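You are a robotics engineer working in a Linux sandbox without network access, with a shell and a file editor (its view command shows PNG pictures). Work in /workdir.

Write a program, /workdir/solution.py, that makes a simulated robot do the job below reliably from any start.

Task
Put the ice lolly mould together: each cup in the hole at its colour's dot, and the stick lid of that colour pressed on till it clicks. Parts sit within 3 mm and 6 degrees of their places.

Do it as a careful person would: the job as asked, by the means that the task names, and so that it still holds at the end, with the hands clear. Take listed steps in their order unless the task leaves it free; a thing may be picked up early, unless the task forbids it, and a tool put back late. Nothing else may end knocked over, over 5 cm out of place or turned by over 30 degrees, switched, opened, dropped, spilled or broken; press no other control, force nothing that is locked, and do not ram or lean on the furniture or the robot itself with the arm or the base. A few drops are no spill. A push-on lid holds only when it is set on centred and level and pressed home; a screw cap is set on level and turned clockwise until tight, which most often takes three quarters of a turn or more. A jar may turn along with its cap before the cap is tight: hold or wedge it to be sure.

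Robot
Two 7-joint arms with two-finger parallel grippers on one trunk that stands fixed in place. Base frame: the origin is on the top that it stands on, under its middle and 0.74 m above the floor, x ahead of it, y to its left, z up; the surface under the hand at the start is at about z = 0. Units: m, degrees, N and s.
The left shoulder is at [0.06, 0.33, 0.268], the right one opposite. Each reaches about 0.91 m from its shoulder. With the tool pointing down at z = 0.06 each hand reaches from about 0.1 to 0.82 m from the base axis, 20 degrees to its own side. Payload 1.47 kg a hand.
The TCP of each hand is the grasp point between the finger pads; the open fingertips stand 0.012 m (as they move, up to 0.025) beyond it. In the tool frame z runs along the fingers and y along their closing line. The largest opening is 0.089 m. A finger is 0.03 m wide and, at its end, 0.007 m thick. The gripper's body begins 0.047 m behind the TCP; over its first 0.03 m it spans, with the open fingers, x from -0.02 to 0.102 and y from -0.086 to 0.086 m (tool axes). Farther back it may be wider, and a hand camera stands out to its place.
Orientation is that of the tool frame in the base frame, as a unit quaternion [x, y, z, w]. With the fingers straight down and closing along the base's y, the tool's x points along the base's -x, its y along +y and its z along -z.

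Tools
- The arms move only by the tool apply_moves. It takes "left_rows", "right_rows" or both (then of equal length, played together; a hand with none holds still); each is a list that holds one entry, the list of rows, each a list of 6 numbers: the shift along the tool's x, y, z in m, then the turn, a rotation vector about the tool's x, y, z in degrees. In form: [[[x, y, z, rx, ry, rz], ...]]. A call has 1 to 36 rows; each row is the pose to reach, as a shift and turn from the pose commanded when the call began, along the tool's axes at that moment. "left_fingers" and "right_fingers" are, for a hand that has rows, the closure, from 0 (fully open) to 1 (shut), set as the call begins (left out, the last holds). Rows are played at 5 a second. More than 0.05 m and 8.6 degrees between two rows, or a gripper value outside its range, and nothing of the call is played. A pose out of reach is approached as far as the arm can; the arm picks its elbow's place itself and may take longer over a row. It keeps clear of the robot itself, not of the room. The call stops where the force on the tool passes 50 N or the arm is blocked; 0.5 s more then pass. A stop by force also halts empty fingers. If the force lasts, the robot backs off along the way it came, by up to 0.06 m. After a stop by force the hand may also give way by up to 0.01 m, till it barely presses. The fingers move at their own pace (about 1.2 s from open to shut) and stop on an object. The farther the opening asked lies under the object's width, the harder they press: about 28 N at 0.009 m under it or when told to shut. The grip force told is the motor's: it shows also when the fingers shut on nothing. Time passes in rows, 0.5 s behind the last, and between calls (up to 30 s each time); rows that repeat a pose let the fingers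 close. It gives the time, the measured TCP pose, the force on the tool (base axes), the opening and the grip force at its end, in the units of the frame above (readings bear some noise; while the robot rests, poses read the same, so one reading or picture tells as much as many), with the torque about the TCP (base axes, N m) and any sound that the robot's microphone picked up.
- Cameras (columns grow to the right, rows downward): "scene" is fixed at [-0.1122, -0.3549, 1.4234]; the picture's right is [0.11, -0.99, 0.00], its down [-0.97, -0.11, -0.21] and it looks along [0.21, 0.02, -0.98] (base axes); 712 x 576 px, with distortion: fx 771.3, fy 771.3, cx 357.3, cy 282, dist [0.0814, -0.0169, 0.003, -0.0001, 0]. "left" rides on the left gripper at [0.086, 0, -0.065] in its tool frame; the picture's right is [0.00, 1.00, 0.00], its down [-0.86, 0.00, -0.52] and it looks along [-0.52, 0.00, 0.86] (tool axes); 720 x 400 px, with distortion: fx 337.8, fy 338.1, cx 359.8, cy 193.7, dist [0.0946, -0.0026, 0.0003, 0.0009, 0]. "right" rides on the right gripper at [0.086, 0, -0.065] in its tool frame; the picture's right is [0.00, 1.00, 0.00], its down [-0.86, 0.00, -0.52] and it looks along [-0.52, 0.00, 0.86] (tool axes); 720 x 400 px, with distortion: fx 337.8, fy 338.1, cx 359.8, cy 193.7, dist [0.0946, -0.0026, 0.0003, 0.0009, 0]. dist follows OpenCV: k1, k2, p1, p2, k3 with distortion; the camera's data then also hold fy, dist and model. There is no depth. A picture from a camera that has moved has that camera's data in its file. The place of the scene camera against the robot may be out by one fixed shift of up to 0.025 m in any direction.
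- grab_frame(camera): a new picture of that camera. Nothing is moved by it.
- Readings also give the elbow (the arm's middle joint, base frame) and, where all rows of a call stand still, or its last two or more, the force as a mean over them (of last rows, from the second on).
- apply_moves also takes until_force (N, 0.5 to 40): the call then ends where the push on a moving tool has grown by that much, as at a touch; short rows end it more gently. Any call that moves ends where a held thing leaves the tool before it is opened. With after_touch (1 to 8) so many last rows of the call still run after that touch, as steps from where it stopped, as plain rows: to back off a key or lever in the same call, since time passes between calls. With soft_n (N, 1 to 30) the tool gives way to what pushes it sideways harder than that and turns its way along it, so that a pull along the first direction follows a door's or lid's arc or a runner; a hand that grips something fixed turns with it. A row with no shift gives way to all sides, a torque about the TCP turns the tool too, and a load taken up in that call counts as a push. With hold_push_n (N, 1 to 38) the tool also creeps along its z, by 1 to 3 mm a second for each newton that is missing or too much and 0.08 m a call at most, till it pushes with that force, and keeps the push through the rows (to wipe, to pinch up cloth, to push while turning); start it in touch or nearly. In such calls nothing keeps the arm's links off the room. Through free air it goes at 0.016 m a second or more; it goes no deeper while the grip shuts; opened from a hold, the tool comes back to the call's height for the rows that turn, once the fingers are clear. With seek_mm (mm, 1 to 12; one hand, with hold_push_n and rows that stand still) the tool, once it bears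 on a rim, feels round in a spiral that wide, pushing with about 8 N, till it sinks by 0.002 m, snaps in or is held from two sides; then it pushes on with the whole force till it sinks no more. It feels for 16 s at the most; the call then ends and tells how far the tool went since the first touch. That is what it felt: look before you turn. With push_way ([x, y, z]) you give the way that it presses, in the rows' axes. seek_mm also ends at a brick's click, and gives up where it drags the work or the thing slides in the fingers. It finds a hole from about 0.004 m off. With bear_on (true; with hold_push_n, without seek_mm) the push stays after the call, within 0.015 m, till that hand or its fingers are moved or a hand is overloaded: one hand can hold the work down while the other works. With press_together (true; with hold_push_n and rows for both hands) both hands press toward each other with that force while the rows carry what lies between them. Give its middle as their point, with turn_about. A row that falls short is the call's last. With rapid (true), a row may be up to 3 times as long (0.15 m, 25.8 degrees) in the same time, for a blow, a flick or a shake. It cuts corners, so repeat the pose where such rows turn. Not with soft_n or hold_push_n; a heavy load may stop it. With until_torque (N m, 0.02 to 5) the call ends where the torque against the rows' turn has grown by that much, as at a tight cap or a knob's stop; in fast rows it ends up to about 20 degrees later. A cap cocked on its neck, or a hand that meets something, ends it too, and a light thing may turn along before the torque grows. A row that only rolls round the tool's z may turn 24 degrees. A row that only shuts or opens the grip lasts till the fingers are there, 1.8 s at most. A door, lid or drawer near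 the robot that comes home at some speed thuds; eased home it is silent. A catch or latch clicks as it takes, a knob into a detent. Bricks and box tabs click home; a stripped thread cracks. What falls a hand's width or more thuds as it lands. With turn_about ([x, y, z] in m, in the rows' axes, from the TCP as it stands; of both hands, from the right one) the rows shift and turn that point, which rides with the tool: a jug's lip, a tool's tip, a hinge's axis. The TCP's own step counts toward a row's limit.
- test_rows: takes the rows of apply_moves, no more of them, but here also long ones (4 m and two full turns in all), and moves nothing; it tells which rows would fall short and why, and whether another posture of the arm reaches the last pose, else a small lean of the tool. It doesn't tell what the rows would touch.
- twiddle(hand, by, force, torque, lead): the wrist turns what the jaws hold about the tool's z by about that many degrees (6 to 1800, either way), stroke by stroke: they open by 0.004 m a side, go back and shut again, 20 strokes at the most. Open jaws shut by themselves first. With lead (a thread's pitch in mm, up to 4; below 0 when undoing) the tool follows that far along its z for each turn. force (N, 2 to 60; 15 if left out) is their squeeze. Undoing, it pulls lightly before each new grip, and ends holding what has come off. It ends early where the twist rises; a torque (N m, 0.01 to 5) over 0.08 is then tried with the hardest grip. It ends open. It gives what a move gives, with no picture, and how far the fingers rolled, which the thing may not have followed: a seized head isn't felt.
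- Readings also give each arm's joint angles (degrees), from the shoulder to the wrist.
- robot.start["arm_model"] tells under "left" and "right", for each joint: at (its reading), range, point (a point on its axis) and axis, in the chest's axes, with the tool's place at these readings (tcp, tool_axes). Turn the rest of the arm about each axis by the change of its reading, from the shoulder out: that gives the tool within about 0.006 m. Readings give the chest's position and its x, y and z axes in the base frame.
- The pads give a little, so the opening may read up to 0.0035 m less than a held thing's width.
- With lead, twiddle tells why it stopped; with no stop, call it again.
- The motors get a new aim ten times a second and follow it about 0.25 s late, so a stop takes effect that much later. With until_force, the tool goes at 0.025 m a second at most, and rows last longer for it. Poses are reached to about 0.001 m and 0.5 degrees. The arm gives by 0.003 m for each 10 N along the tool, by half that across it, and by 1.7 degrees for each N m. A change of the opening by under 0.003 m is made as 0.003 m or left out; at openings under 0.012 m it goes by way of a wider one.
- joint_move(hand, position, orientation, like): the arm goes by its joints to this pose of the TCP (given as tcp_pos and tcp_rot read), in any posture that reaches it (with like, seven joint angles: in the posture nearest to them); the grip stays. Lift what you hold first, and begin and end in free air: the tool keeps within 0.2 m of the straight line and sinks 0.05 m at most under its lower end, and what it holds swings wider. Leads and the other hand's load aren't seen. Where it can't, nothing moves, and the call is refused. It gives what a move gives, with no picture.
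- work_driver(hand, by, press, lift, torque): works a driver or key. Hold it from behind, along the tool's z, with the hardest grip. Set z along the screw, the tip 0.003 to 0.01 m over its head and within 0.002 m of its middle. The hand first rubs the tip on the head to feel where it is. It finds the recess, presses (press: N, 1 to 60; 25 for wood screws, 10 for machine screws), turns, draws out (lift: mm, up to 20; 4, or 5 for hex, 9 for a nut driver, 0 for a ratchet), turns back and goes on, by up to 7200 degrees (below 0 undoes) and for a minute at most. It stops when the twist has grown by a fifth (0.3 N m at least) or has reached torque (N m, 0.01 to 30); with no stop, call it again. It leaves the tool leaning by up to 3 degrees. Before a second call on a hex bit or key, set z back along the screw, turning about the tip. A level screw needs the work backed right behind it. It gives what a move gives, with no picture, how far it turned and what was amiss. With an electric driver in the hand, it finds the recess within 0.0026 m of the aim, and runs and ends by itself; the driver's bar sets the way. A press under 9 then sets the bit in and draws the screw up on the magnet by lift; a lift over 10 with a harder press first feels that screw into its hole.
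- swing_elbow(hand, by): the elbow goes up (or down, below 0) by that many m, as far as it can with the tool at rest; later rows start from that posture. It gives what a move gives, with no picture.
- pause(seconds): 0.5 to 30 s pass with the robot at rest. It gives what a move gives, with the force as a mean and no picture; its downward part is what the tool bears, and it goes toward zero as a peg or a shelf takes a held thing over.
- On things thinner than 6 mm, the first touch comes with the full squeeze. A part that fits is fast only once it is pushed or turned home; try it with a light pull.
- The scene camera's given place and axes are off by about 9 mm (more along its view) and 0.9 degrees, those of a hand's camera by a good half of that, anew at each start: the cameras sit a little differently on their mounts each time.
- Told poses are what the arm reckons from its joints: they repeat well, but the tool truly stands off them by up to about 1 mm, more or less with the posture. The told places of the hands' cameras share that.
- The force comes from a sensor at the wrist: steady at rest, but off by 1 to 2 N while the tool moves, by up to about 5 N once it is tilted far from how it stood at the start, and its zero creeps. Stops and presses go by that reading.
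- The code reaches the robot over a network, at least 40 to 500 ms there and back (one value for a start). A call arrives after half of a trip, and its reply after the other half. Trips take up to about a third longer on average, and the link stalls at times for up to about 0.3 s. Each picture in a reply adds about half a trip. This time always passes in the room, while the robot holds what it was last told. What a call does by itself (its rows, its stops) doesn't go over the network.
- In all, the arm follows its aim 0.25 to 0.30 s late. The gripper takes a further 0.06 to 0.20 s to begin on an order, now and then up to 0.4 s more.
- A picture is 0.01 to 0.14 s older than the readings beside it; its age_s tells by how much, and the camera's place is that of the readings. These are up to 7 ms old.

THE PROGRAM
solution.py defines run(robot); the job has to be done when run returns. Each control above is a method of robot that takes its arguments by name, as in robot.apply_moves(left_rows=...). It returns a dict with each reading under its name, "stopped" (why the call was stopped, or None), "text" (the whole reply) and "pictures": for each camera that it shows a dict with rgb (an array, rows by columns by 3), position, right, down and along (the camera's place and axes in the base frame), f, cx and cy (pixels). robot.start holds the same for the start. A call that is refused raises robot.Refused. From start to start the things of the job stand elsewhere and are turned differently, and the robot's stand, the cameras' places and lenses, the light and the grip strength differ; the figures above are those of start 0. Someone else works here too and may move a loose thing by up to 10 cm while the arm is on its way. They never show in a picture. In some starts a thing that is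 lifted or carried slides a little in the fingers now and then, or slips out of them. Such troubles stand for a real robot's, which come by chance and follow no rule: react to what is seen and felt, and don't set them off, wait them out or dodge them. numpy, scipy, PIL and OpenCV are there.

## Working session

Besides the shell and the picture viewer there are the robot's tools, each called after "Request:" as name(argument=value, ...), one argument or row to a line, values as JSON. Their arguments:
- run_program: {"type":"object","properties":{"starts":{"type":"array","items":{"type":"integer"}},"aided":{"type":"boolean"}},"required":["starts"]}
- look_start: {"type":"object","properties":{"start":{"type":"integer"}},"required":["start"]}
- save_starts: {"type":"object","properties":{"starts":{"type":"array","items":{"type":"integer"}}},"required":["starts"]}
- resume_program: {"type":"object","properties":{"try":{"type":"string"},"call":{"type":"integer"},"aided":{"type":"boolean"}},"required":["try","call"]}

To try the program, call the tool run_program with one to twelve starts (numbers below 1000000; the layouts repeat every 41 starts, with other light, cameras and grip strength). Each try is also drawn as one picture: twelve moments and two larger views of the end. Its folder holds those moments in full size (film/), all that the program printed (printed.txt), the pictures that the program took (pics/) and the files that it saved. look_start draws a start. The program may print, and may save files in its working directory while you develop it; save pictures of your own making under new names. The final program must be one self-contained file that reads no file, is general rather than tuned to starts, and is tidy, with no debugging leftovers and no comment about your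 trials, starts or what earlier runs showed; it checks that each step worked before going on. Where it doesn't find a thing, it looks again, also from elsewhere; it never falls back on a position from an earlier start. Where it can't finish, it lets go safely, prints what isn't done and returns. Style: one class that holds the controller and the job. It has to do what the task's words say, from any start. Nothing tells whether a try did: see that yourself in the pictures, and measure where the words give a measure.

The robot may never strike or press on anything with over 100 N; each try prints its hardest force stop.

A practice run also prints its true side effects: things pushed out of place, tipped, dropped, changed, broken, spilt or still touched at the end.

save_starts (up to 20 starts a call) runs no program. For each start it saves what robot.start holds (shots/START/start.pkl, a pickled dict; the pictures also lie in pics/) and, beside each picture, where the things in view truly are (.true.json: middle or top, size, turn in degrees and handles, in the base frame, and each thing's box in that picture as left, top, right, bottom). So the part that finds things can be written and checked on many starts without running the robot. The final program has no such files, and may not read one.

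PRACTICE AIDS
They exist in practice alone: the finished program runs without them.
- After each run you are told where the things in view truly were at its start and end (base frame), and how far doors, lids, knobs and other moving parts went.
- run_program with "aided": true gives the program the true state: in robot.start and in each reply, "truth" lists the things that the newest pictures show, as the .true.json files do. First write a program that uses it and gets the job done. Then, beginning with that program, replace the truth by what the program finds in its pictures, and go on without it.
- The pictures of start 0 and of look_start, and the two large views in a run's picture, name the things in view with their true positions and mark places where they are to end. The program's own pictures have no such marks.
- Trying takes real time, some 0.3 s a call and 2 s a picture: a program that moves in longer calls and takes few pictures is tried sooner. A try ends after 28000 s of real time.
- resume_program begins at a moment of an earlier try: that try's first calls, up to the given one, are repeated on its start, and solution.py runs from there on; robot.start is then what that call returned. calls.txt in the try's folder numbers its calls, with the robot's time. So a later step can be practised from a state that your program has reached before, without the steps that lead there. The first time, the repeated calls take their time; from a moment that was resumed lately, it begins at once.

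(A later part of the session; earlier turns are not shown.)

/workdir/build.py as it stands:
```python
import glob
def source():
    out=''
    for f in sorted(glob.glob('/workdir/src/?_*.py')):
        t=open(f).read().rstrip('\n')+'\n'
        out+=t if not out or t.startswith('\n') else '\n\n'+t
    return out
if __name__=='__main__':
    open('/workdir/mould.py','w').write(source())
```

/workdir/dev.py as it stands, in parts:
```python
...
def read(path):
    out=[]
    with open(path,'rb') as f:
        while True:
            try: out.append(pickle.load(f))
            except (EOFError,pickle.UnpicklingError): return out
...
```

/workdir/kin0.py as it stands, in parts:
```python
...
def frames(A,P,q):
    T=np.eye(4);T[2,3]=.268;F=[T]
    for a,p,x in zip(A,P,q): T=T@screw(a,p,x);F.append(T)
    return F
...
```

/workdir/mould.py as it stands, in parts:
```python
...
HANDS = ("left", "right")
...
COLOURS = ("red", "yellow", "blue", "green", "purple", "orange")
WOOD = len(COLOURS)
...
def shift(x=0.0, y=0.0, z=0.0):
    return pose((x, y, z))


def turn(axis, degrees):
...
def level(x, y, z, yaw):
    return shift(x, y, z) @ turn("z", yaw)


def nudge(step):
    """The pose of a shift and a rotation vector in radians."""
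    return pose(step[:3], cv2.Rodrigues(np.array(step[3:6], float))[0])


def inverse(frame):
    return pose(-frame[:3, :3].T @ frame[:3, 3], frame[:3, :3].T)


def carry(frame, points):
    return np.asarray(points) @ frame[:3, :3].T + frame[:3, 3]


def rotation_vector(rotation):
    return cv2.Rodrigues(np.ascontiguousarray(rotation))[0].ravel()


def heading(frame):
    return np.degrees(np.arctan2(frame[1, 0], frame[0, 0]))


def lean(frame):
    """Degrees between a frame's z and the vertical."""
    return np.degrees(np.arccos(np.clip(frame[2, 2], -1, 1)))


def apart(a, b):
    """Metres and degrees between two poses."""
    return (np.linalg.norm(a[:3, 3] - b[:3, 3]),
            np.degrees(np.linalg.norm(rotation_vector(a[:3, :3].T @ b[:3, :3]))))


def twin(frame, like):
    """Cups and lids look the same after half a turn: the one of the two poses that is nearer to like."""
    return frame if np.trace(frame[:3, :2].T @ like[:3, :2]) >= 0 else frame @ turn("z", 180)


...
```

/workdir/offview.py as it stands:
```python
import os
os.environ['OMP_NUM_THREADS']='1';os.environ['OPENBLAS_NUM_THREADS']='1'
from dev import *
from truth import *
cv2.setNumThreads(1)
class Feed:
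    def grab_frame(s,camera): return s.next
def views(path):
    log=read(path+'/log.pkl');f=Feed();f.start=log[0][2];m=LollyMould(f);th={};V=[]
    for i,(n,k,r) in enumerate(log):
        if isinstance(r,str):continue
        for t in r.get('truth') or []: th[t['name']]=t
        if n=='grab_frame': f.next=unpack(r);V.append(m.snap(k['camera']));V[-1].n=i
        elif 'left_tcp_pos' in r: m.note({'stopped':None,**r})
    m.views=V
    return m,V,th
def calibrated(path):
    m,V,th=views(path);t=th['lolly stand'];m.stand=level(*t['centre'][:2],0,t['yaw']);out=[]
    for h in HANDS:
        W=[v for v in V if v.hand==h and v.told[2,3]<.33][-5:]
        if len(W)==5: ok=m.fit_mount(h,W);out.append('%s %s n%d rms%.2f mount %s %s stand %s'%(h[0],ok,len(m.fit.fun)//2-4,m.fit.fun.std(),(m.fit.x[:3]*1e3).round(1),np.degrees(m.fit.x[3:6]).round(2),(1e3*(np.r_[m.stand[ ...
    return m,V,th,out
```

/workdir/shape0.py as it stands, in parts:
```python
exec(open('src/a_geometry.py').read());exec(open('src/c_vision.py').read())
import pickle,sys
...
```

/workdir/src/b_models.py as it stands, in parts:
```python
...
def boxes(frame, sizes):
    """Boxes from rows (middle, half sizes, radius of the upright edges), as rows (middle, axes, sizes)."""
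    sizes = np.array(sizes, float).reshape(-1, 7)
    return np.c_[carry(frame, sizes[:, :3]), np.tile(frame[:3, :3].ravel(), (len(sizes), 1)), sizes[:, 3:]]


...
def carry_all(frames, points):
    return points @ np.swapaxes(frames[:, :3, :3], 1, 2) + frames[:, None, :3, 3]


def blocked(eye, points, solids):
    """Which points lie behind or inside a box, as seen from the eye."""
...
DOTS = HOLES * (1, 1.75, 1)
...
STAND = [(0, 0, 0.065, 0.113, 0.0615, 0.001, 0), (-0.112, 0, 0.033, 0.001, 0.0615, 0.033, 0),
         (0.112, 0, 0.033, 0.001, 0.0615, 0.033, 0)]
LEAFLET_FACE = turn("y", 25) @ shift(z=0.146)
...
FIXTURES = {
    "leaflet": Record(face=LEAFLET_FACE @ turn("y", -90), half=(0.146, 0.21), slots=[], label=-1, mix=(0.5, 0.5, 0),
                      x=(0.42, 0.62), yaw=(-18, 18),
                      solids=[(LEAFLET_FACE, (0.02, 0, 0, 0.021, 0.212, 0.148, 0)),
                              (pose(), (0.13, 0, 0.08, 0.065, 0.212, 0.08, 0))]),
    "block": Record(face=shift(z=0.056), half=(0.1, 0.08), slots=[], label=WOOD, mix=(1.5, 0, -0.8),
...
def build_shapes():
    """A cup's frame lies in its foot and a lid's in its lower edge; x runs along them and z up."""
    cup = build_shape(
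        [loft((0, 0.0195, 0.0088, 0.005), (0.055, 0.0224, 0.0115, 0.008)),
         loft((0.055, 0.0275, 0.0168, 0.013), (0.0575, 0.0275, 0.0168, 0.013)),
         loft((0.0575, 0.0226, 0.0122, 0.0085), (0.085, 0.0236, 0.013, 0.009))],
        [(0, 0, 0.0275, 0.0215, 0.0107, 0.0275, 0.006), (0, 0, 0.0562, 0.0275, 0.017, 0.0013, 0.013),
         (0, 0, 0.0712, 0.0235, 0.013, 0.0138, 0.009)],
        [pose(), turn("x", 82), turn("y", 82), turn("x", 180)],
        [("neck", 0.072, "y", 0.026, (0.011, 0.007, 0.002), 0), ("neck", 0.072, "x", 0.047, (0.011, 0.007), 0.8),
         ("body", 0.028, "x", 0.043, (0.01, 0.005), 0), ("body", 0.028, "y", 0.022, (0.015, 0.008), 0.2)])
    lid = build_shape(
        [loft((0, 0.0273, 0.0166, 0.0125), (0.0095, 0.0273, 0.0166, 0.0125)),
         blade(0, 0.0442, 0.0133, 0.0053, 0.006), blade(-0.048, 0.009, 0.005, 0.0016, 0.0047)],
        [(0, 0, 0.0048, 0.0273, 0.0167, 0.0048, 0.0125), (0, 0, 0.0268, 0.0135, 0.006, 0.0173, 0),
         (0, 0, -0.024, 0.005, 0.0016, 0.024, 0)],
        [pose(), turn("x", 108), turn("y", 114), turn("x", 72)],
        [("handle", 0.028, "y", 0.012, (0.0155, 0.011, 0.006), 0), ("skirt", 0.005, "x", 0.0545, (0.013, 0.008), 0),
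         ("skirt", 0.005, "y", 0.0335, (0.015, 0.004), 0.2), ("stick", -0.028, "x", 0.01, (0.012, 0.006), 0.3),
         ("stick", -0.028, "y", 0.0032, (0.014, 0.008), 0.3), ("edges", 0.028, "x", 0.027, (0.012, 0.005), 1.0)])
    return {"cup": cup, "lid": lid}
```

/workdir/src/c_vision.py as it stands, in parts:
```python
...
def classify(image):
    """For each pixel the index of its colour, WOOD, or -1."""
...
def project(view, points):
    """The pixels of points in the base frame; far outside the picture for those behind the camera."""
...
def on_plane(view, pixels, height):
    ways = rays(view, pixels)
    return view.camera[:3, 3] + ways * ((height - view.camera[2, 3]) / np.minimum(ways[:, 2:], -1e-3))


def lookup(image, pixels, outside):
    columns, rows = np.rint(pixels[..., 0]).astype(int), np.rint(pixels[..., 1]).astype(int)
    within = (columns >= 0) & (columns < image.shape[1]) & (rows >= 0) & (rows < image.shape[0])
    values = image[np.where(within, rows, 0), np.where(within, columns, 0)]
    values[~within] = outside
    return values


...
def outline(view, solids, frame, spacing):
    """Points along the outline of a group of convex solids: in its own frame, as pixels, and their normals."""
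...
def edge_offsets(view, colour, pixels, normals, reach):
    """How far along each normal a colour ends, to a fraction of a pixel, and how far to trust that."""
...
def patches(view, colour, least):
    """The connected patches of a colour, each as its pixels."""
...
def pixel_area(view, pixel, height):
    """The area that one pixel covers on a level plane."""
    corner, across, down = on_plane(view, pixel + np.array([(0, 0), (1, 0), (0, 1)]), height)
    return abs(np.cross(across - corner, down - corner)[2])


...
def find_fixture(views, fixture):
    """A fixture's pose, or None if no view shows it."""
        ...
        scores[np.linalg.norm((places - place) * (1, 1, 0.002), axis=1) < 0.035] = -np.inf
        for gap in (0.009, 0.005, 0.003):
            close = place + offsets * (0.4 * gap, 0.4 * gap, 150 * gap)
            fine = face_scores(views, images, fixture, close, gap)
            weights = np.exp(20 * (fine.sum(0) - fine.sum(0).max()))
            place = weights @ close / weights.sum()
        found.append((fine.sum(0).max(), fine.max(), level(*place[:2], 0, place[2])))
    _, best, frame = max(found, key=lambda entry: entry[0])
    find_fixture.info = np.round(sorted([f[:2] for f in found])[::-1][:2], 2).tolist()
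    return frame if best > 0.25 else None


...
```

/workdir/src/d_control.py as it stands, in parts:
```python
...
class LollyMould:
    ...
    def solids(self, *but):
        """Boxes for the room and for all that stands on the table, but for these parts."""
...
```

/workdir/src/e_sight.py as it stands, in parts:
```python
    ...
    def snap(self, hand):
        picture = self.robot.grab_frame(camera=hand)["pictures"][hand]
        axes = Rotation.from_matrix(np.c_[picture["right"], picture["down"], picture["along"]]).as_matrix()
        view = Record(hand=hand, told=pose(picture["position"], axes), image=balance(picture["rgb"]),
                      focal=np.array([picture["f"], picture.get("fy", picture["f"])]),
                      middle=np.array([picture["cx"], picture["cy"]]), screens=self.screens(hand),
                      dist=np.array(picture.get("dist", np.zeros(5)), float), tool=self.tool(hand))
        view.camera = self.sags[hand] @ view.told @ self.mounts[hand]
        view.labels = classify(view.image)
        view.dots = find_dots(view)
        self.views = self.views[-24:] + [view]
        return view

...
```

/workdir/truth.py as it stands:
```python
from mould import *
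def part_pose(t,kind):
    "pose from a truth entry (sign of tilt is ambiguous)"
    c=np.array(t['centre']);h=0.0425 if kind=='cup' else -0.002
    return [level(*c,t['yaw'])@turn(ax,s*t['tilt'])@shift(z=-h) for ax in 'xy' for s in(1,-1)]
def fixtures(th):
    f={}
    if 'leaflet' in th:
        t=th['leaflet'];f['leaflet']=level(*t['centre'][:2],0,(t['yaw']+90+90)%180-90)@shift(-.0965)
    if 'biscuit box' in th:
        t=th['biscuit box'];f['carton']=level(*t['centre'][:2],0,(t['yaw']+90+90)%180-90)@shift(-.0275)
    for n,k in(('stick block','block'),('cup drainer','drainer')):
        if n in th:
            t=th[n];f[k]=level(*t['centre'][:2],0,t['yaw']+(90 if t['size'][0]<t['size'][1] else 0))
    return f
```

View /workdir/pics/m.png

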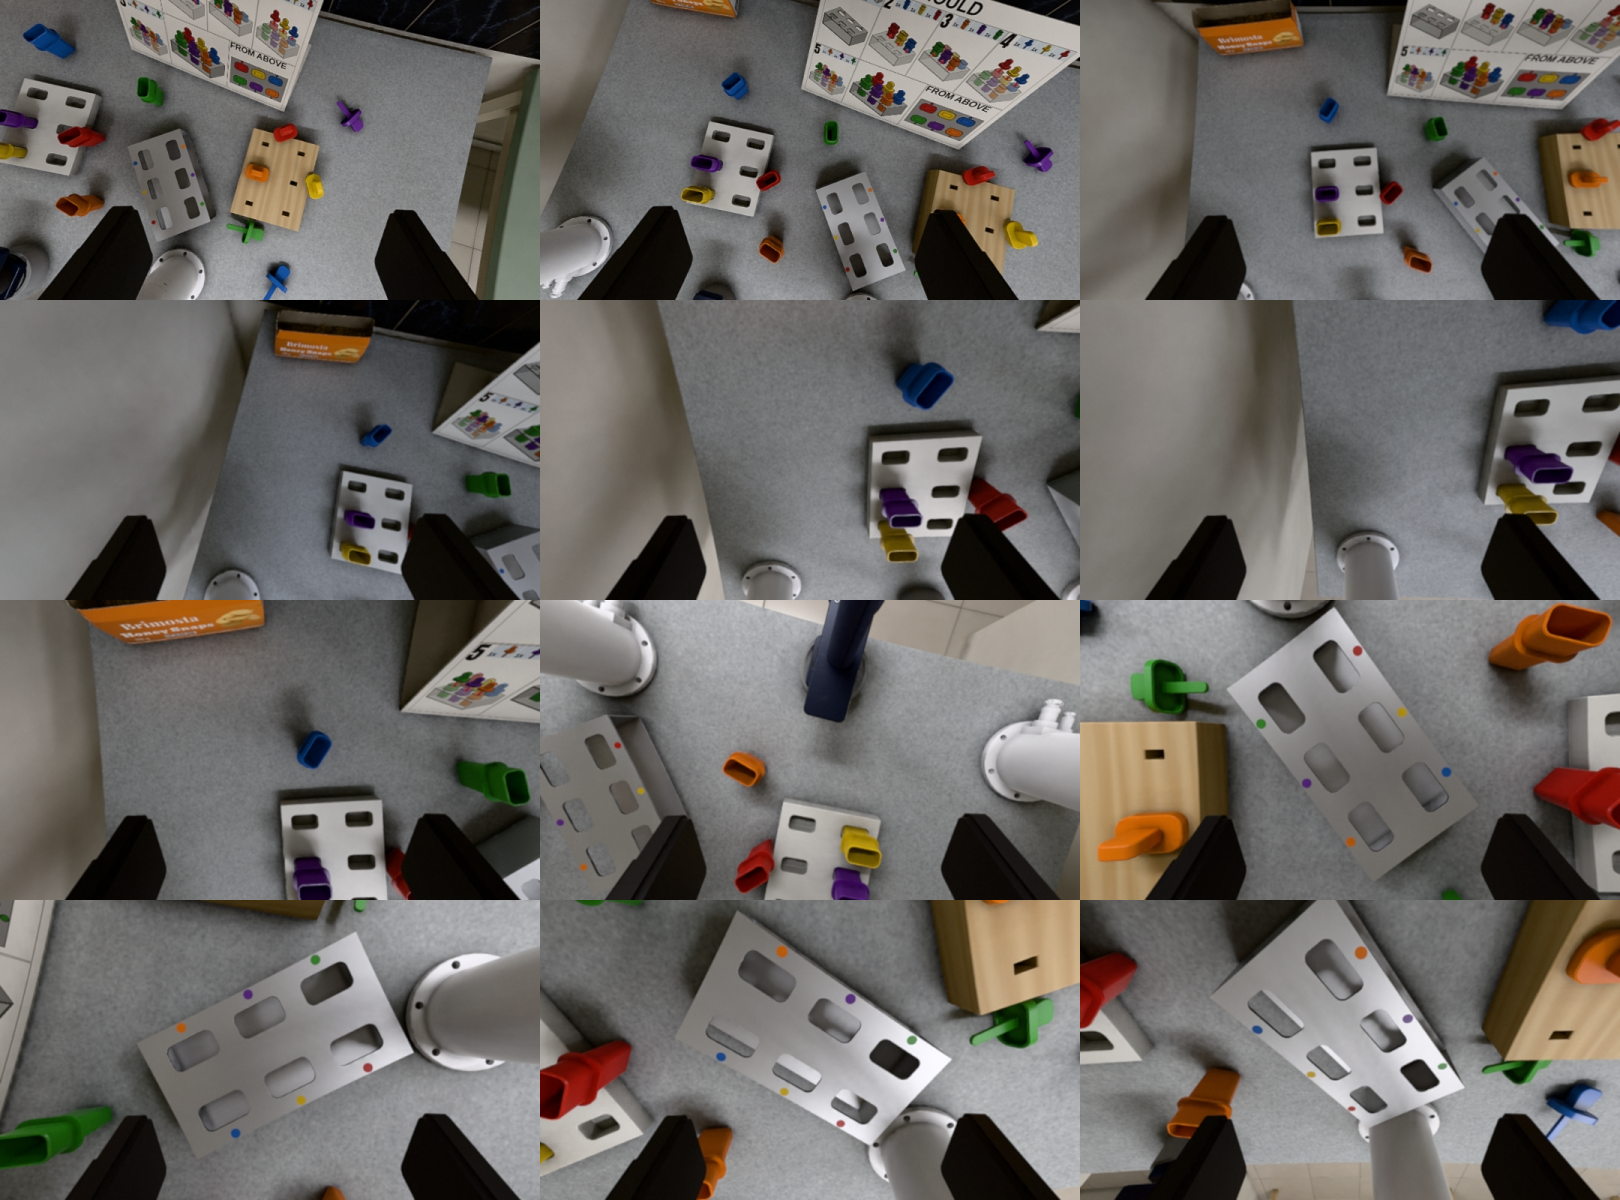

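```bash
cd /workdir; python - <<'E'
import re
p='src/c_vision.py';s=open(p).read()
s=s.replace("""    find_fixture.info = np.round(sorted([f[:2] for f in found])[::-1][:2], 2).tolist()
    return frame if best > 0.25 else None""","""    return frame if best > 0.45 else None""")
s=s.rstrip('\n')+'''


def hidden(view, part, points, solids):
    """Which points of a part a view can't show, for the robot, its other loads or these solids."""
    loads = [load for other, load in view.loads if other is not part]
    return blocked(view.camera[:3, 3], points, np.vstack([view.screens, solids, *loads]))


def evidence(views, part, points, solids):
    """For each point, in how many views it has the part's colour, and in how many nothing is there."""
    hits, misses = np.zeros((2, len(points)))
    for view in views:
        labels = lookup(view.labels, project(view, points), -2)
        shown = np.isin(labels, (part.colour, -1, WOOD))
        if shown.any():
            shown[shown] = ~hidden(view, part, points[shown], solids)
        hits += shown & (labels == part.colour)
        misses += shown & (labels != part.colour)
    return hits, misses


def find_seeds(views, part, solids, prints):
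    """Places where the views agree on something of a part's colour, best first; prints are boxes to leave out."""
    heights = np.arange(0.008, 0.125, 0.006)[:, None]
    lines = []
    for view in views:
        for pixels in patches(view, part.colour, 25):
            middle = pixels[np.linalg.norm(pixels - pixels.mean(0), axis=1).argmin()]
            line = on_plane(view, [middle], heights)
            if (-0.15 < line[4, 0] < 0.72 and abs(line[4, 1]) < 0.95
                    and 1.4e-4 < len(pixels) * pixel_area(view, middle, 0.04) < 0.02
                    and not blocked(view.camera[:3, 3], line[4:5], prints)[0]):
                lines.append(line)
    if not lines:
        return []
    hits, misses = evidence(views, part, np.vstack(lines), solids)
    scores = (hits - misses).reshape(len(lines), -1) - np.abs(heights.T - 0.04)
    seeds = []
    for k in np.argsort(-scores.max(1)):
        seed = lines[k][scores[k].argmax()]
        if scores[k].max() > 0.5 and all(np.linalg.norm((seed - other)[:2]) > 0.04 for other in seeds):
            seeds.append(seed)
    return seeds


def guess_poses(views, part, solids, origin, frames, spans):
    """Tries these poses, shifted within spans along the origin's axes; gives those that best fill the part's colour."""
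    size = 0.004
    offsets = np.array(list(product(*[range(-int(span / size), int(span / size) + 1) for span in spans])))
    cells = np.rint(carry_all(frames, part.shape.filling) / size).astype(int)
    low = cells.min((0, 1)) + offsets.min(0)
    counts = cells.max((0, 1)) + offsets.max(0) + 1 - low
    strides = np.array([counts[1] * counts[2], counts[2], 1])
    numbers = ((cells - low) @ strides).astype(np.int32)[:, None] + (offsets @ strides).astype(np.int32)[:, None]
    grid = np.indices(counts).reshape(3, -1).T + low
    used = np.bincount(numbers.ravel(), minlength=len(grid)) > 0
    hits, misses = evidence(views, part, carry(origin, grid[used] * size), solids)
    values = np.zeros(len(grid), np.float32)
    values[used] = np.maximum((hits - 2 * misses) / (hits + misses + 0.5), -0.7)
    scores = values[numbers].mean(2)
    guesses = []
    for k in np.argsort(-scores.max(1)):
        guess = origin @ shift(*offsets[scores[k].argmax()] * size) @ frames[k]
        if len(guesses) == 4 or scores[k].max() < max(0.6 * scores.max(), 0.05):
            break
        if all(np.dot(apart(twin(guess, other), other), (80, 0.04)) > 1 for other in guesses):
            guesses.append(guess)
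    return guesses


def trace(view, part, frame, solids, reach):
    """A part's outline as far as a view shows it, and the edges found within reach of it."""
    scale = view.focal[0] / np.linalg.norm(carry(frame, part.shape.middle) - view.camera[:3, 3])
    if (np.abs(project(view, carry(frame, part.shape.middle)) - view.middle) > view.middle + 0.07 * scale).any():
        return None
    points, pixels, normals = outline(view, part.shape.solids, frame, 0.002 * scale)
    shown = (np.isin(lookup(view.labels, pixels - 2 * normals, -2), (part.colour, -1, WOOD))
             & (lookup(view.labels, pixels + 3 * normals, -2) != -2))
    if shown.any():
        shown[shown] = ~hidden(view, part, carry(frame, points[shown]), solids)
    if shown.sum() < 12:
        return None
    offsets, trust = edge_offsets(view, part.colour, pixels[shown], normals[shown], int(reach * scale) + 2)
    return Record(points=points[shown], pixels=pixels[shown], normals=normals[shown], offsets=offsets, trust=trust,
                  scale=scale, close=(trust > 0) & (np.abs(offsets) < 0.8 + 0.0012 * scale))


def fit_part(views, part, frame, solids, pivot, spreads, anchor=None):
    """Fits a part's outline to the views, of which the last counts most.

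    The pose is expected near the anchor, within spreads (metres and degrees) along and about the pivot's axes.
    Gives the pose, and how many points of its outline lie on an edge and how many don't.
    """
    anchor = frame if anchor is None else anchor
    spreads = np.r_[spreads[:3], np.radians(spreads[3:])]
    probes = np.array([pivot @ nudge(step) @ inverse(pivot) for step in 1e-4 * np.eye(6)])
    slips = np.zeros((len(views), 3))
    for reach in (0.007, 0.005, 0.003, 0.002, 0.0015, 0.0015):
        away = inverse(pivot) @ frame @ inverse(anchor) @ pivot
        matrix = np.diag(spreads ** -2.0)
        vector = -matrix @ np.r_[away[:3, 3], rotation_vector(away[:3, :3])]
        seen = []
        for k, view in enumerate(views):
            edges = trace(view, part, frame, solids, reach + 0.001)
            if edges:
                moved = project(view, carry_all(probes, carry(frame, edges.points))) - edges.pixels
                slope = (moved * edges.normals).sum(2).T / 1e-4
                # Each view may be out by a small shift, and its edges by a common bias.
                extra = np.c_[edges.normals, np.ones(len(slope))]
                play = (0.0003 if k == len(views) - 1 else 0.001) * edges.scale
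                noise = 0.3 + 0.0002 * edges.scale
                errors = edges.offsets - extra @ slips[k]
                weights = 0.3 * edges.trust / noise ** 2 / (1 + (errors / (noise + 0.3 * reach * edges.scale)) ** 2) ** 2
                spare = np.linalg.solve(extra.T * weights @ extra + np.diag(np.array([play, play, 0.3]) ** -2.0),
                                        extra.T * weights)
                matrix += slope.T * weights @ (slope - extra @ (spare @ slope))
                vector += slope.T * weights @ (edges.offsets - extra @ (spare @ edges.offsets))
                seen.append((k, edges, slope, spare))
        step = np.linalg.solve(matrix, vector)
        frame = pivot @ nudge(step) @ inverse(pivot) @ frame
        for k, edges, slope, spare in seen:
            slips[k] = spare @ (edges.offsets - slope @ step)
    close = np.concatenate([[]] + [edges.close for _, edges, _, _ in seen])
    return Record(pose=frame, on=close.sum(), off=len(close) - close.sum(), doubt=np.linalg.inv(matrix))
'''
open(p,'w').write(s)

p='src/e_sight.py';s=open(p).read()
s=s.replace("""        view.labels = classify(view.image)
""","""        view.loads = [(part, boxes(part.pose, part.shape.sizes)) for part in self.parts.values() if part.hand]
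        view.labels = classify(view.image)
""")
open(p,'w').write(s)
p='src/b_models.py';s=open(p).read()
s=s.replace("""         (0.112, 0, 0.033, 0.001, 0.0615, 0.033, 0)]""","""         (0.112, 0, 0.033, 0.001, 0.0615, 0.033, 0), (0, 0, 0.002, 0.113, 0.0615, 0.002, 0)]""").replace('turn("y", 114)','turn("y", 115)')
open(p,'w').write(s)
E
python build.py
cat > offparts.py <<'E'
import sys,time
from offview import *
def locate(m,part,V):
    S=m.solids(part);S=S[(S[:,2]>0)&(S[:,12]<.3)]
    prints=np.vstack([boxes(m.fixtures[n]@o,z) for n in('leaflet','carton') if n in m.fixtures for o,z in FIXTURES[n].solids])
    t=time.time();seeds=find_seeds(V,part,S,prints);t1=time.time()-t;fits=[]
    for seed in seeds[:3]:
        W=[v for v in V if evidence([v],part,seed[None],S)[0][0]]
        W=sorted(W,key=lambda v:-np.linalg.norm(v.camera[:3,3]-seed))[-5:]
        fr=np.array([level(0,0,z,yaw)@shift(*-carry(r,part.shape.middle)[:2])@r for r in part.shape.rests for yaw in range(0,360 if lean(r)%180>1 else 180,15) for z in (0.002,0.008,.024,.056,.066)
             if abs(z+carry(r,part.shape.middle)[2]-seed[2])<.045])
        for g in guess_poses(W,part,S,shift(*seed[:2]),fr,(.032,.032,0)):
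            f=fit_part(W,part,g,S,shift(*carry(g,part.shape.middle)),(.01,.01,.004,10,10,20));f.views=W;fits.append(f)
    fits.sort(key=lambda f:f.off-f.on)
    return fits,len(seeds),t1,time.time()-t
if __name__=='__main__':
  for d in sys.argv[1:]:
    m,V,th,out=calibrated('runs/'+d);m.fixtures=fixtures(th);print(d)
    for (k,c),p in m.parts.items():
        t=th.get(COLOURS[c]+(' lolly cup' if k=='cup' else ' stick lid'))
        fits,n,t1,t2=locate(m,p,V)
        if not fits: print(p.name,'NONE',n,t and t['centre']);continue
        f=fits[0];p.pose=f.pose
        cen=carry(f.pose,(0,0,.0425 if k=='cup' else -.002))
        other=next((g for g in fits if apart(twin(g.pose,f.pose),f.pose)[1]>15 or apart(g.pose,f.pose)[0]>.01),None)
        print('%-11s seeds %d t %.1f %.1f views %d on %d %.2f | next %s | err %s tilt %.1f/%s yaw %.1f'%(p.name,n,t1,t2,len(f.views),f.on,f.on/(f.on+f.off+1e-9),other and '%d %.2f'%(other.on,other.on/(other.on+other.off+1e-9)),t and ((cen-t['centre'])*1e3).round(1),lean(f.pose),t and t['tilt'],t and (heading(f.pose)-t['yaw']+90)%180-90 or 0))
E
python offparts.py 012_start1 012_start20
```

```text
012_start1
red cup     seeds 3 t 0.0 1.2 views 5 on 688 0.97 | next 274 0.73 | err [2.1 4.4 0.4] tilt 0.5/0 yaw 0.6
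yellow cup  seeds 2 t 0.0 1.0 views 5 on 299 0.66 | next 208 0.51 | err [1.9 0.5 1.9] tilt 1.5/0 yaw -0.1
blue cup    seeds 4 t 0.0 1.3 views 5 on 474 0.87 | next 226 0.41 | err [ 1.2 -1.6  2.7] tilt 0.4/0 yaw -0.4
green cup   seeds 2 t 0.0 0.9 views 5 on 578 0.91 | next 203 0.36 | err [ 1.6 -0.6  4.6] tilt 1.0/0 yaw 0.6
purple cup  seeds 2 t 0.0 0.9 views 5 on 305 0.66 | next 236 0.48 | err [0.3 0.3 2.6] tilt 1.5/0 yaw 0.3
orange cup  seeds 3 t 0.1 1.3 views 5 on 384 0.98 | next 239 0.61 | err [-1.4  3.9  0.2] tilt 0.4/0 yaw 0.1
red lid     seeds 4 t 0.1 1.3 views 5 on 339 0.97 | next 31 0.79 | err [ 2.9 -1.4  2.2] tilt 2.1/2 yaw -0.6
yellow lid  seeds 2 t 0.0 1.2 views 5 on 316 0.74 | next 192 0.48 | err [ 1.8 -2.4  1.8] tilt 6.0/6 yaw -0.3
blue lid    seeds 4 t 0.0 1.2 views 5 on 636 0.78 | next 239 0.74 | err [-1.5 -2.9  1.4] tilt 107.3/108 yaw -0.7
green lid   seeds 2 t 0.1 1.1 views 5 on 519 0.83 | next 238 0.43 | err [-1.3 -5.1 -2.3] tilt 107.3/108 yaw 0.6
purple lid  seeds 2 t 0.0 0.9 views 5 on 663 0.96 | next 277 0.42 | err [ 2.7 -2.9  1.5] tilt 108.4/108 yaw -0.5
orange lid  seeds 3 t 0.1 1.6 views 5 on 360 0.83 | next 0 0.00 | err [ 1.8 -3.3  1.6] tilt 2.0/0 yaw -1.3
012_start20
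red cup     seeds 3 t 0.1 1.0 views 5 on 383 0.85 | next 296 0.54 | err [0.1 3.5 0.9] tilt 0.1/0 yaw -0.3
yellow cup  seeds 3 t 0.0 1.1 views 5 on 311 0.75 | next 206 0.52 | err [0.2 0.9 1.7] tilt 0.3/0 yaw -0.9
blue cup    seeds 6 t 0.0 1.4 views 5 on 307 0.51 | next 279 0.46 | err [2.6 0.6 1.9] tilt 0.6/0 yaw 1.0
green cup   seeds 2 t 0.1 0.8 views 5 on 580 0.98 | next 146 0.34 | err [3.9 3.1 1.1] tilt 0.6/0 yaw 0.4
purple cup  seeds 2 t 0.0 0.9 views 5 on 396 0.77 | next 284 0.54 | err [ 0.7  2.8 -0.7] tilt 0.6/0 yaw 0.8
orange cup  seeds 5 t 0.1 1.6 views 5 on 261 0.72 | next 80 0.63 | err [-2.6  5.6 -1.1] tilt 0.7/0 yaw 0.3
red lid     seeds 3 t 0.1 1.1 views 5 on 381 0.75 | next 183 0.56 | err [ 2.9 -2.   2.1] tilt 107.8/108 yaw -0.2
yellow lid  seeds 3 t 0.1 1.4 views 5 on 365 0.82 | next 79 0.37 | err [-0.6 -1.7  4. ] tilt 0.6/0 yaw -0.1
blue lid    seeds 6 t 0.1 1.6 views 5 on 621 0.79 | next 158 0.48 | err [-1.8 -0.9  2.7] tilt 107.3/108 yaw 0.0
green lid   seeds 2 t 0.1 1.1 views 5 on 573 0.92 | next 253 0.45 | err [-1.4 -3.7  0.7] tilt 108.6/108 yaw 0.7
purple lid  seeds 2 t 0.0 1.1 views 5 on 498 0.79 | next 198 0.66 | err [ 0.6 -2.3  2.1] tilt 107.8/108 yaw -0.8
orange lid  seeds 5 t 0.1 1.9 views 5 on 334 0.93 | next 249 0.96 | err [-1.  -1.8  0.4] tilt 107.6/108 yaw -0.4
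```

```bash
cd /workdir; python - <<'E'
from offview import *
for d in '012_start1 012_start20 012_start8 012_start11'.split():
    m,V,th,out=calibrated('runs/'+d);print(d,*out,sep='\n');print(th['lolly stand'],V[0].focal,V[-1].focal,V[4].focal)
E
```

```text
012_start1
l True n26 rms0.18 mount [-4.2 -0.1  8.9] [ 0.34 -0.02  0.64] stand [-0.3 -0.4  0. ]
r True n30 rms0.16 mount [ 2.  -0.7  5.2] [-0.42  0.08 -0.91] stand [ 1.  -0.1  0.6]
{'name': 'lolly stand', 'centre': [0.265, -0.26, 0.033], 'size': [0.22, 0.12, 0.066], 'yaw': 36.0, 'tilt': 0, 'foot_top_z': [0.0, 0.066]} [337.8 338.1] [337.8 338.1] [337.8 338.1]
012_start20
l True n29 rms0.18 mount [ 1.3 -9.  -1.2] [0.22 0.42 0.37] stand [0.1 0.  0.1]
r True n30 rms0.16 mount [ 2.2 -0.1 -9.8] [-0.06  0.39  0.66] stand [ 0.  -0.1  1.5]
{'name': 'lolly stand', 'centre': [0.271, -0.115, 0.033], 'size': [0.22, 0.12, 0.066], 'yaw': 172.0, 'tilt': 0, 'foot_top_z': [0.0, 0.066]} [337.8 338.1] [337.8 338.1] [337.8 338.1]
012_start8
l True n30 rms0.21 mount [ 5.7 -3.7 -3.9] [-0.42 -0.21  0.38] stand [ 0.2  0.9 -1.4]
{'name': 'lolly stand', 'centre': [0.308, -0.221, 0.033], 'size': [0.22, 0.12, 0.066], 'yaw': 137.0, 'tilt': 0, 'foot_top_z': [0.0, 0.066]} [337.8 338.1] [337.8 338.1] [337.8 338.1]
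012_start11
l True n24 rms0.15 mount [-2.9  0.4 -3.6] [0.26 0.18 0.45] stand [-0.4 -0.5 -0.3]
r True n23 rms0.13 mount [ 4.1 -4.1 -3.9] [-0.17  0.38 -0.31] stand [-0.  -0.4  1.8]
{'name': 'lolly stand', 'centre': [0.177, 0.091, 0.033], 'size': [0.22, 0.12, 0.066], 'yaw': -7.0, 'tilt': 0, 'foot_top_z': [0.0, 0.066]} [337.8 338.1] [337.8 338.1] [337.8 338.1]
```

```bash
cd /workdir; cat > /tmp/sc.py <<'E'
import sys;sys.path.insert(0,'/workdir')
from offview import *
for d in '012_start1 012_start20 012_start8 012_start11 012_start2 012_start27 012_start29 012_start31'.split():
    m,V,th,out=calibrated('runs/'+d)
    for h in HANDS:
        S=[]
        for v in V:
            if v.hand!=h: continue
            px=project(v,carry(m.stand,DOTS))
            for dot in v.dots:
                k=m.holes[dot.colour]
                if np.linalg.norm(px[k]-dot.pixel)<12 and dot.whole: S.append((v,k,dot))
        def mis(x):
            r=[]
            D=carry(m.stand@level(*x[6:10]),DOTS*(1+x[10],1+x[11],1))
            for v,k,dot in S:
                v.camera=v.told@nudge(x[:6]);r.append(project(v,D[k])-dot.pixel)
            return np.concatenate(r)
        if len(S)<20: continue
        f=least_squares(mis,np.zeros(12),x_scale=[.01]*9+[1,.01,.01],loss='soft_l1',f_scale=.4)
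        sd=np.sqrt(np.diag(np.linalg.inv(f.jac.T@f.jac)))*f.fun.std()
        print(d,h,len(S),'rms %.2f'%f.fun.std(),(f.x[:3]*1e3).round(1),'z %.1f'%(f.x[8]*1e3),'scale',(f.x[10:]*100).round(2),'+-',(sd[10:]*100).round(2))
E
python /tmp/sc.py
```

```text
012_start1 left 34 rms 0.15 [-4.3 -0.2 15.2] z -0.0 scale [-2.68 -2.48] +- [0.06 0.05]
012_start1 right 59 rms 0.18 [ 2.3 -1.2 11.4] z 0.6 scale [-2.62 -2.4 ] +- [0.06 0.06]
012_start20 left 46 rms 0.14 [ 1.5 -8.8  5.8] z 0.1 scale [-2.88 -2.64] +- [0.04 0.04]
012_start20 right 48 rms 0.17 [ 1.9 -0.2 -2.6] z 1.6 scale [-2.86 -2.65] +- [0.05 0.05]
012_start8 left 40 rms 0.23 [ 4.5 -3.6  3.4] z -1.3 scale [-3.  -2.8] +- [0.17 0.16]
012_start11 left 36 rms 0.13 [-3.2  0.1  4.1] z -0.3 scale [-3.11 -2.89] +- [0.13 0.13]
012_start11 right 35 rms 0.12 [ 3.8 -3.7  2.9] z 1.9 scale [-2.84 -2.62] +- [0.06 0.06]
012_start2 left 42 rms 0.15 [-0.4  4.5 -4.6] z -0.6 scale [-2.76 -2.56] +- [0.05 0.06]
012_start2 right 49 rms 0.29 [-1.4  1.5 -7.9] z 1.4 scale [-2.2  -2.02] +- [0.12 0.12]
012_start27 left 47 rms 0.18 [-3.4  1.1 -7. ] z -0.9 scale [-3.13 -2.93] +- [0.06 0.06]
012_start27 right 50 rms 0.17 [-4.4  4.   1.2] z 1.4 scale [-2.65 -2.44] +- [0.06 0.06]
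012_start29 left 46 rms 0.29 [ 3.4  2.5 12.4] z -0.4 scale [-3.22 -3.04] +- [0.11 0.1 ]
012_start29 right 46 rms 0.24 [ 1.5  7.1 -5.2] z 1.8 scale [-2.62 -2.4 ] +- [0.08 0.08]
012_start31 left 53 rms 0.13 [-4.9  1.6  3.9] z -0.2 scale [-2.9  -2.68] +- [0.06 0.06]
012_start31 right 37 rms 0.18 [ 3.  -1.4 -8.7] z 2.3 scale [-2.2  -1.95] +- [0.16 0.16]
```

```bash
cd /workdir; sed -i 's/^HOLES = .*/HOLES = np.array([(x, y, PLATE) for y in (0.031, -0.031) for x in (-0.068, 0, 0.068)])/; s/^DOTS = .*/DOTS = HOLES * (1, 1.758, 1)/' src/b_models.py; python build.py; cat > /tmp/sc.py <<'E'
import sys;sys.path.insert(0,'/workdir')
from offview import *
for d in '012_start1 012_start20 012_start8 012_start11 012_start2 012_start27 012_start29 012_start31'.split():
    m,V,th,out=calibrated('runs/'+d)
    if d=='012_start1': print([(k,t['size']) for k,t in th.items()])
    for h in HANDS:
        S=[]
        for v in V:
            if v.hand!=h: continue
            px=project(v,carry(m.stand,DOTS));v.f0=v.focal.copy();v.m0=v.middle.copy();v.d0=v.dist.copy()
            for dot in v.dots:
                k=m.holes[dot.colour]
                if np.linalg.norm(px[k]-dot.pixel)<12 and dot.whole: S.append((v,k,dot))
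        def mis(x):
            r=[]
            D=carry(m.stand@level(*x[6:10]),DOTS)
            for v,k,dot in S:
                v.camera=v.told@nudge(x[:6]);v.focal=v.f0*(1+x[10]);v.dist=v.d0+(x[11],0,0,0,0);v.middle=v.m0+x[12:14];r.append(project(v,D[k])-dot.pixel)
            return np.concatenate(r)
        if len(S)<20: continue
        f=least_squares(mis,np.zeros(14),x_scale=[.01]*9+[1,.01,.01,1,1],loss='soft_l1',f_scale=.4)
        sd=np.sqrt(np.diag(np.linalg.inv(f.jac.T@f.jac)))*f.fun.std()
        print(d,h,len(S),'rms %.2f'%f.fun.std(),(f.x[:3]*1e3).round(1),'z %.1f'%(f.x[8]*1e3),'focal%,k1%',(f.x[10:12]*100).round(2),'+-',(sd[10:12]*100).round(2),'c',f.x[12:].round(1),sd[12:].round(1))
E
python /tmp/sc.py; python offparts.py 012_start1 012_start20
```

```text
[('lolly stand', [0.22, 0.12, 0.066]), ('red lolly cup', [0.055, 0.034, 0.085]), ('blue lolly cup', [0.055, 0.034, 0.085]), ('green lolly cup', [0.055, 0.034, 0.085]), ('purple lolly cup', [0.055, 0.034, 0.085]), ('orange lolly cup', [0.055, 0.034, 0.085]), ('red stick lid', [0.054, 0.034, 0.092]), ('yellow stick lid', [0.054, 0.034, 0.092]), ('blue stick lid', [0.054, 0.034, 0.092]), ('green stick lid', [0.054, 0.034, 0.092]), ('purple stick lid', [0.054, 0.034, 0.092]), ('orange stick lid', [0.054, 0.034, 0.092]), ('stick block', [0.16, 0.2, 0.056]), ('cup drainer', [0.16, 0.2, 0.024]), ('leaflet', [0.42, 0.193, 0.265]), ('yellow lolly cup', [0.055, 0.034, 0.085]), ('biscuit box', [0.215, 0.055, 0.11])]
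012_start1 left 34 rms 0.15 [-4.4 -0.2 16.2] z 0.0 focal%,k1% [-0.23 -0.1 ] +- [0.14 0.11] c [-0.3 -0.5] [0.3 0.4]
012_start1 right 59 rms 0.16 [ 2.2 -1.2 13.4] z 0.6 focal%,k1% [-0.58  0.14] +- [0.09 0.17] c [-0.5 -1.1] [0.3 0.3]
012_start20 left 46 rms 0.13 [ 1.3 -9.   5.1] z 0.0 focal%,k1% [ 0.35 -0.21] +- [0.11 0.06] c [-0.3 -0.5] [0.2 0.3]
012_start20 right 48 rms 0.17 [ 1.8 -0.2 -2.5] z 1.5 focal%,k1% [-0.01  0.03] +- [0.12 0.11] c [-0.2 -0.1] [0.2 0.3]
012_start8 left 40 rms 0.21 [ 4.9 -3.3  5.1] z -1.3 focal%,k1% [-0.81 -0.44] +- [0.32 0.25] c [-1.2 -0.5] [0.7 0.7]
012_start11 left 36 rms 0.13 [-3.3  0.1  3.3] z -0.3 focal%,k1% [0.02 0.54] +- [0.18 0.3 ] c [ 0.2 -0.2] [0.4 0.5]
012_start11 right 35 rms 0.12 [ 3.8 -3.8  2.7] z 1.9 focal%,k1% [ 0.16 -0.02] +- [0.13 0.13] c [-0.3  0.3] [0.3 0.4]
012_start2 left 42 rms 0.14 [-0.6  4.4 -3.8] z -0.5 focal%,k1% [-0.23 -0.01] +- [0.12 0.12] c [-0.4 -0.7] [0.3 0.4]
012_start2 right 49 rms 0.29 [-1.7  1.5 -3.9] z 1.5 focal%,k1% [-0.78 -0.53] +- [0.27 0.27] c [-0.5 -2. ] [0.4 1. ]
012_start27 left 47 rms 0.14 [-3.8  0.9 -8.2] z -0.9 focal%,k1% [0.15 0.43] +- [0.13 0.07] c [-0.5  0.1] [0.2 0.3]
012_start27 right 50 rms 0.16 [-4.4  3.8  1.1] z 1.3 focal%,k1% [ 0.34 -0.32] +- [0.12 0.16] c [-0.1  0.3] [0.3 0.4]
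012_start29 left 46 rms 0.25 [ 3.5  2.4 10.8] z -0.5 focal%,k1% [0.27 0.6 ] +- [0.24 0.22] c [ 0.6 -0.9] [0.3 0.7]
012_start29 right 46 rms 0.23 [ 1.8  7.2 -4.7] z 1.9 focal%,k1% [ 0.12 -0.31] +- [0.17 0.12] c [0.4 0.4] [0.3 0.4]
012_start31 left 53 rms 0.12 [-5.   1.6  4.1] z -0.2 focal%,k1% [-0.12  0.24] +- [0.11 0.16] c [-0.4 -0.5] [0.2 0.3]
012_start31 right 37 rms 0.17 [ 2.8 -1.4 -5.8] z 2.3 focal%,k1% [-0.33 -0.84] +- [0.26 0.24] c [ 0.5 -1.8] [0.6 0.6]
012_start1
red cup     seeds 4 t 0.0 1.6 views 5 on 668 0.96 | next 321 0.67 | err [ 0.2  1.3 -2.4] tilt 0.9/0 yaw 0.6
yellow cup  seeds 2 t 0.0 0.9 views 5 on 219 0.66 | next 223 0.55 | err [ 1.  -0.2 -2.6] tilt 0.7/0 yaw 0.8
blue cup    seeds 4 t 0.0 1.2 views 5 on 533 0.99 | next 282 0.51 | err [-1.1 -0.4 -0.6] tilt 0.5/0 yaw -0.9
green cup   seeds 2 t 0.1 0.9 views 5 on 594 0.95 | next 164 0.33 | err [ 0.5 -1.4 -0.2] tilt 1.3/0 yaw 0.7
purple cup  seeds 2 t 0.0 0.9 views 5 on 293 0.65 | next 173 0.35 | err [-0.8  0.8 -2.7] tilt 1.4/0 yaw -4.3
orange cup  seeds 4 t 0.1 1.4 views 5 on 383 1.00 | next 226 0.60 | err [ 0.1  0.3 -1.8] tilt 0.6/0 yaw -0.4
red lid     seeds 4 t 0.0 1.7 views 5 on 384 0.84 | next 207 0.53 | err [ 1.5 -1.4 -0.6] tilt 2.5/2 yaw -1.0
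yellow lid  seeds 2 t 0.0 1.2 views 5 on 337 0.86 | next 148 0.48 | err [-0.1 -1.3 -1.5] tilt 5.7/6 yaw 0.2
blue lid    seeds 4 t 0.0 1.3 views 5 on 572 0.72 | next 208 0.80 | err [-2.2  0.6 -1.1] tilt 107.5/108 yaw -0.6
green lid   seeds 2 t 0.1 1.0 views 5 on 495 0.82 | next 212 0.39 | err [-1.  -1.  -3.2] tilt 107.9/108 yaw -0.4
purple lid  seeds 3 t 0.0 1.7 views 5 on 636 0.95 | next 118 0.51 | err [ 0.4 -1.8 -2. ] tilt 108.5/108 yaw -0.4
orange lid  seeds 4 t 0.1 1.9 views 5 on 312 0.94 | next 110 0.46 | err [ 0.1 -1.5 -2.5] tilt 1.8/0 yaw -0.6
012_start20
red cup     seeds 3 t 0.1 1.1 views 5 on 436 0.98 | next 337 0.62 | err [-0.4  0.7 -2.8] tilt 0.5/0 yaw -0.6
yellow cup  seeds 3 t 0.1 1.1 views 5 on 363 0.93 | next 216 0.59 | err [ 1.   0.3 -1.3] tilt 0.1/0 yaw -0.0
blue cup    seeds 5 t 0.0 1.4 views 5 on 611 1.00 | next 332 0.55 | err [-0.   0.3 -1.5] tilt 0.5/0 yaw 0.9
green cup   seeds 2 t 0.1 0.8 views 5 on 566 0.98 | next 123 0.29 | err [-0.6 -0.6  0.4] tilt 1.1/0 yaw 0.1
purple cup  seeds 3 t 0.0 1.2 views 5 on 485 0.94 | next 276 0.53 | err [ 0.7  0.8 -3.5] tilt 0.2/0 yaw 0.7
orange cup  seeds 5 t 0.1 1.5 views 5 on 323 0.93 | next 97 0.80 | err [-0.2  0.4 -2.5] tilt 0.7/0 yaw 0.1
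red lid     seeds 4 t 0.1 1.5 views 5 on 495 0.98 | next 287 0.61 | err [-0.4  0.1 -0.4] tilt 107.9/108 yaw -0.1
yellow lid  seeds 3 t 0.1 1.3 views 5 on 405 0.96 | next 127 0.40 | err [-0.8 -0.  -0.5] tilt 0.7/0 yaw 0.1
blue lid    seeds 5 t 0.0 1.4 views 5 on 769 0.96 | next 204 0.62 | err [-0.3 -0.1 -1.5] tilt 107.4/108 yaw 0.2
green lid   seeds 2 t 0.1 1.2 views 5 on 529 0.85 | next 304 0.48 | err [-0.5 -0.1 -2.2] tilt 107.9/108 yaw 0.7
purple lid  seeds 3 t 0.0 1.3 views 5 on 591 0.93 | next 256 0.81 | err [-0.4  0.1 -1. ] tilt 107.9/108 yaw -0.6
orange lid  seeds 5 t 0.1 1.9 views 5 on 330 0.95 | next 232 0.69 | err [-0.6  0.4 -1.3] tilt 107.9/108 yaw -1.1
```

```bash
cd /workdir; sed -i 's/middle=np.array(\[picture\["cx"\], picture\["cy"\]\]),/middle=np.array([picture["cx"], picture["cy"]]) - 0.5,/' src/e_sight.py; python build.py
cat > /tmp/collect.py <<'E'
import sys;sys.path.insert(0,'/workdir')
from offparts import *
data=[]
for d in sys.argv[2:]:
    m,V,th,out=calibrated('runs/'+d);m.fixtures=fixtures(th)
    cal={o[0] for o in out};V=[v for v in V if v.hand[0] in cal]
    for (k,c),p in m.parts.items():
        t=th.get(COLOURS[c]+(' lolly cup' if k=='cup' else ' stick lid'))
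        fits,n,t1,t2=locate(m,p,V)
        if not fits or not t: print(d,p.name,'none');continue
        f=fits[0];p.pose=f.pose;p.t=t
        e=carry(f.pose,(0,0,.0425 if k=='cup' else -.002))-t['centre']
        if np.linalg.norm(e)>.005 or f.on<.6*(f.on+f.off) or abs(lean(f.pose)-t['tilt'])>3: print(d,p.name,(e*1e3).round(1),f.on,f.off,round(lean(f.pose)),t['tilt']);p.t=None
    for (k,c),p in m.parts.items():
        if p.pose is None or not p.t: continue
        S=m.solids(p);S=S[(S[:,2]>0)&(S[:,12]<.3)];obs=[]
        for v in V:
            e=trace(v,p,p.pose,S,.003)
            if e and e.close.mean()>.6 and e.scale>.7*1000:
                g=e.trust>.9;obs.append((Record(camera=v.camera,dist=v.dist,focal=v.focal,middle=v.middle,hand=v.hand),(e.pixels+e.offsets[:,None]*e.normals)[g],e.normals[g],e.scale))
        data.append((d,k,c,p.pose,p.t,obs))
pickle.dump(data,open(sys.argv[1],'wb'))
E
(python /tmp/collect.py /tmp/d1.pkl 012_start{1,2,8,11} 011_start0 & python /tmp/collect.py /tmp/d2.pkl 012_start{20,27,29,31} 011_start17; wait)
```

```text
012_start8 yellow lid [ -1.3 -44.  -11.8] 10.0 16.0 109 2
011_start0 red cup [-10.5  17.1  -2.7] 219.0 441.0 82 0
011_start0 green lid [ 3.4 -2.3 -0.8] 381.0 271.0 107 108
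012_start29 yellow cup [  81.1 -704.7   32.4] 145.0 212.0 3 82
012_start31 purple cup [ 0.6  0.4 -0.7] 301.0 2.0 4 0
011_start17 red cup [-3.7  1.8 -1.2] 151.0 164.0 7 0
011_start17 blue cup [-398.8 -193.4   49.2] 13.0 8.0 80 0
011_start17 yellow lid [ 2.2 -3.5  4.7] 106.0 94.0 1 0
011_start17 purple lid [ 1.8 -0.6 -0.4] 295.0 103.0 4 10
```

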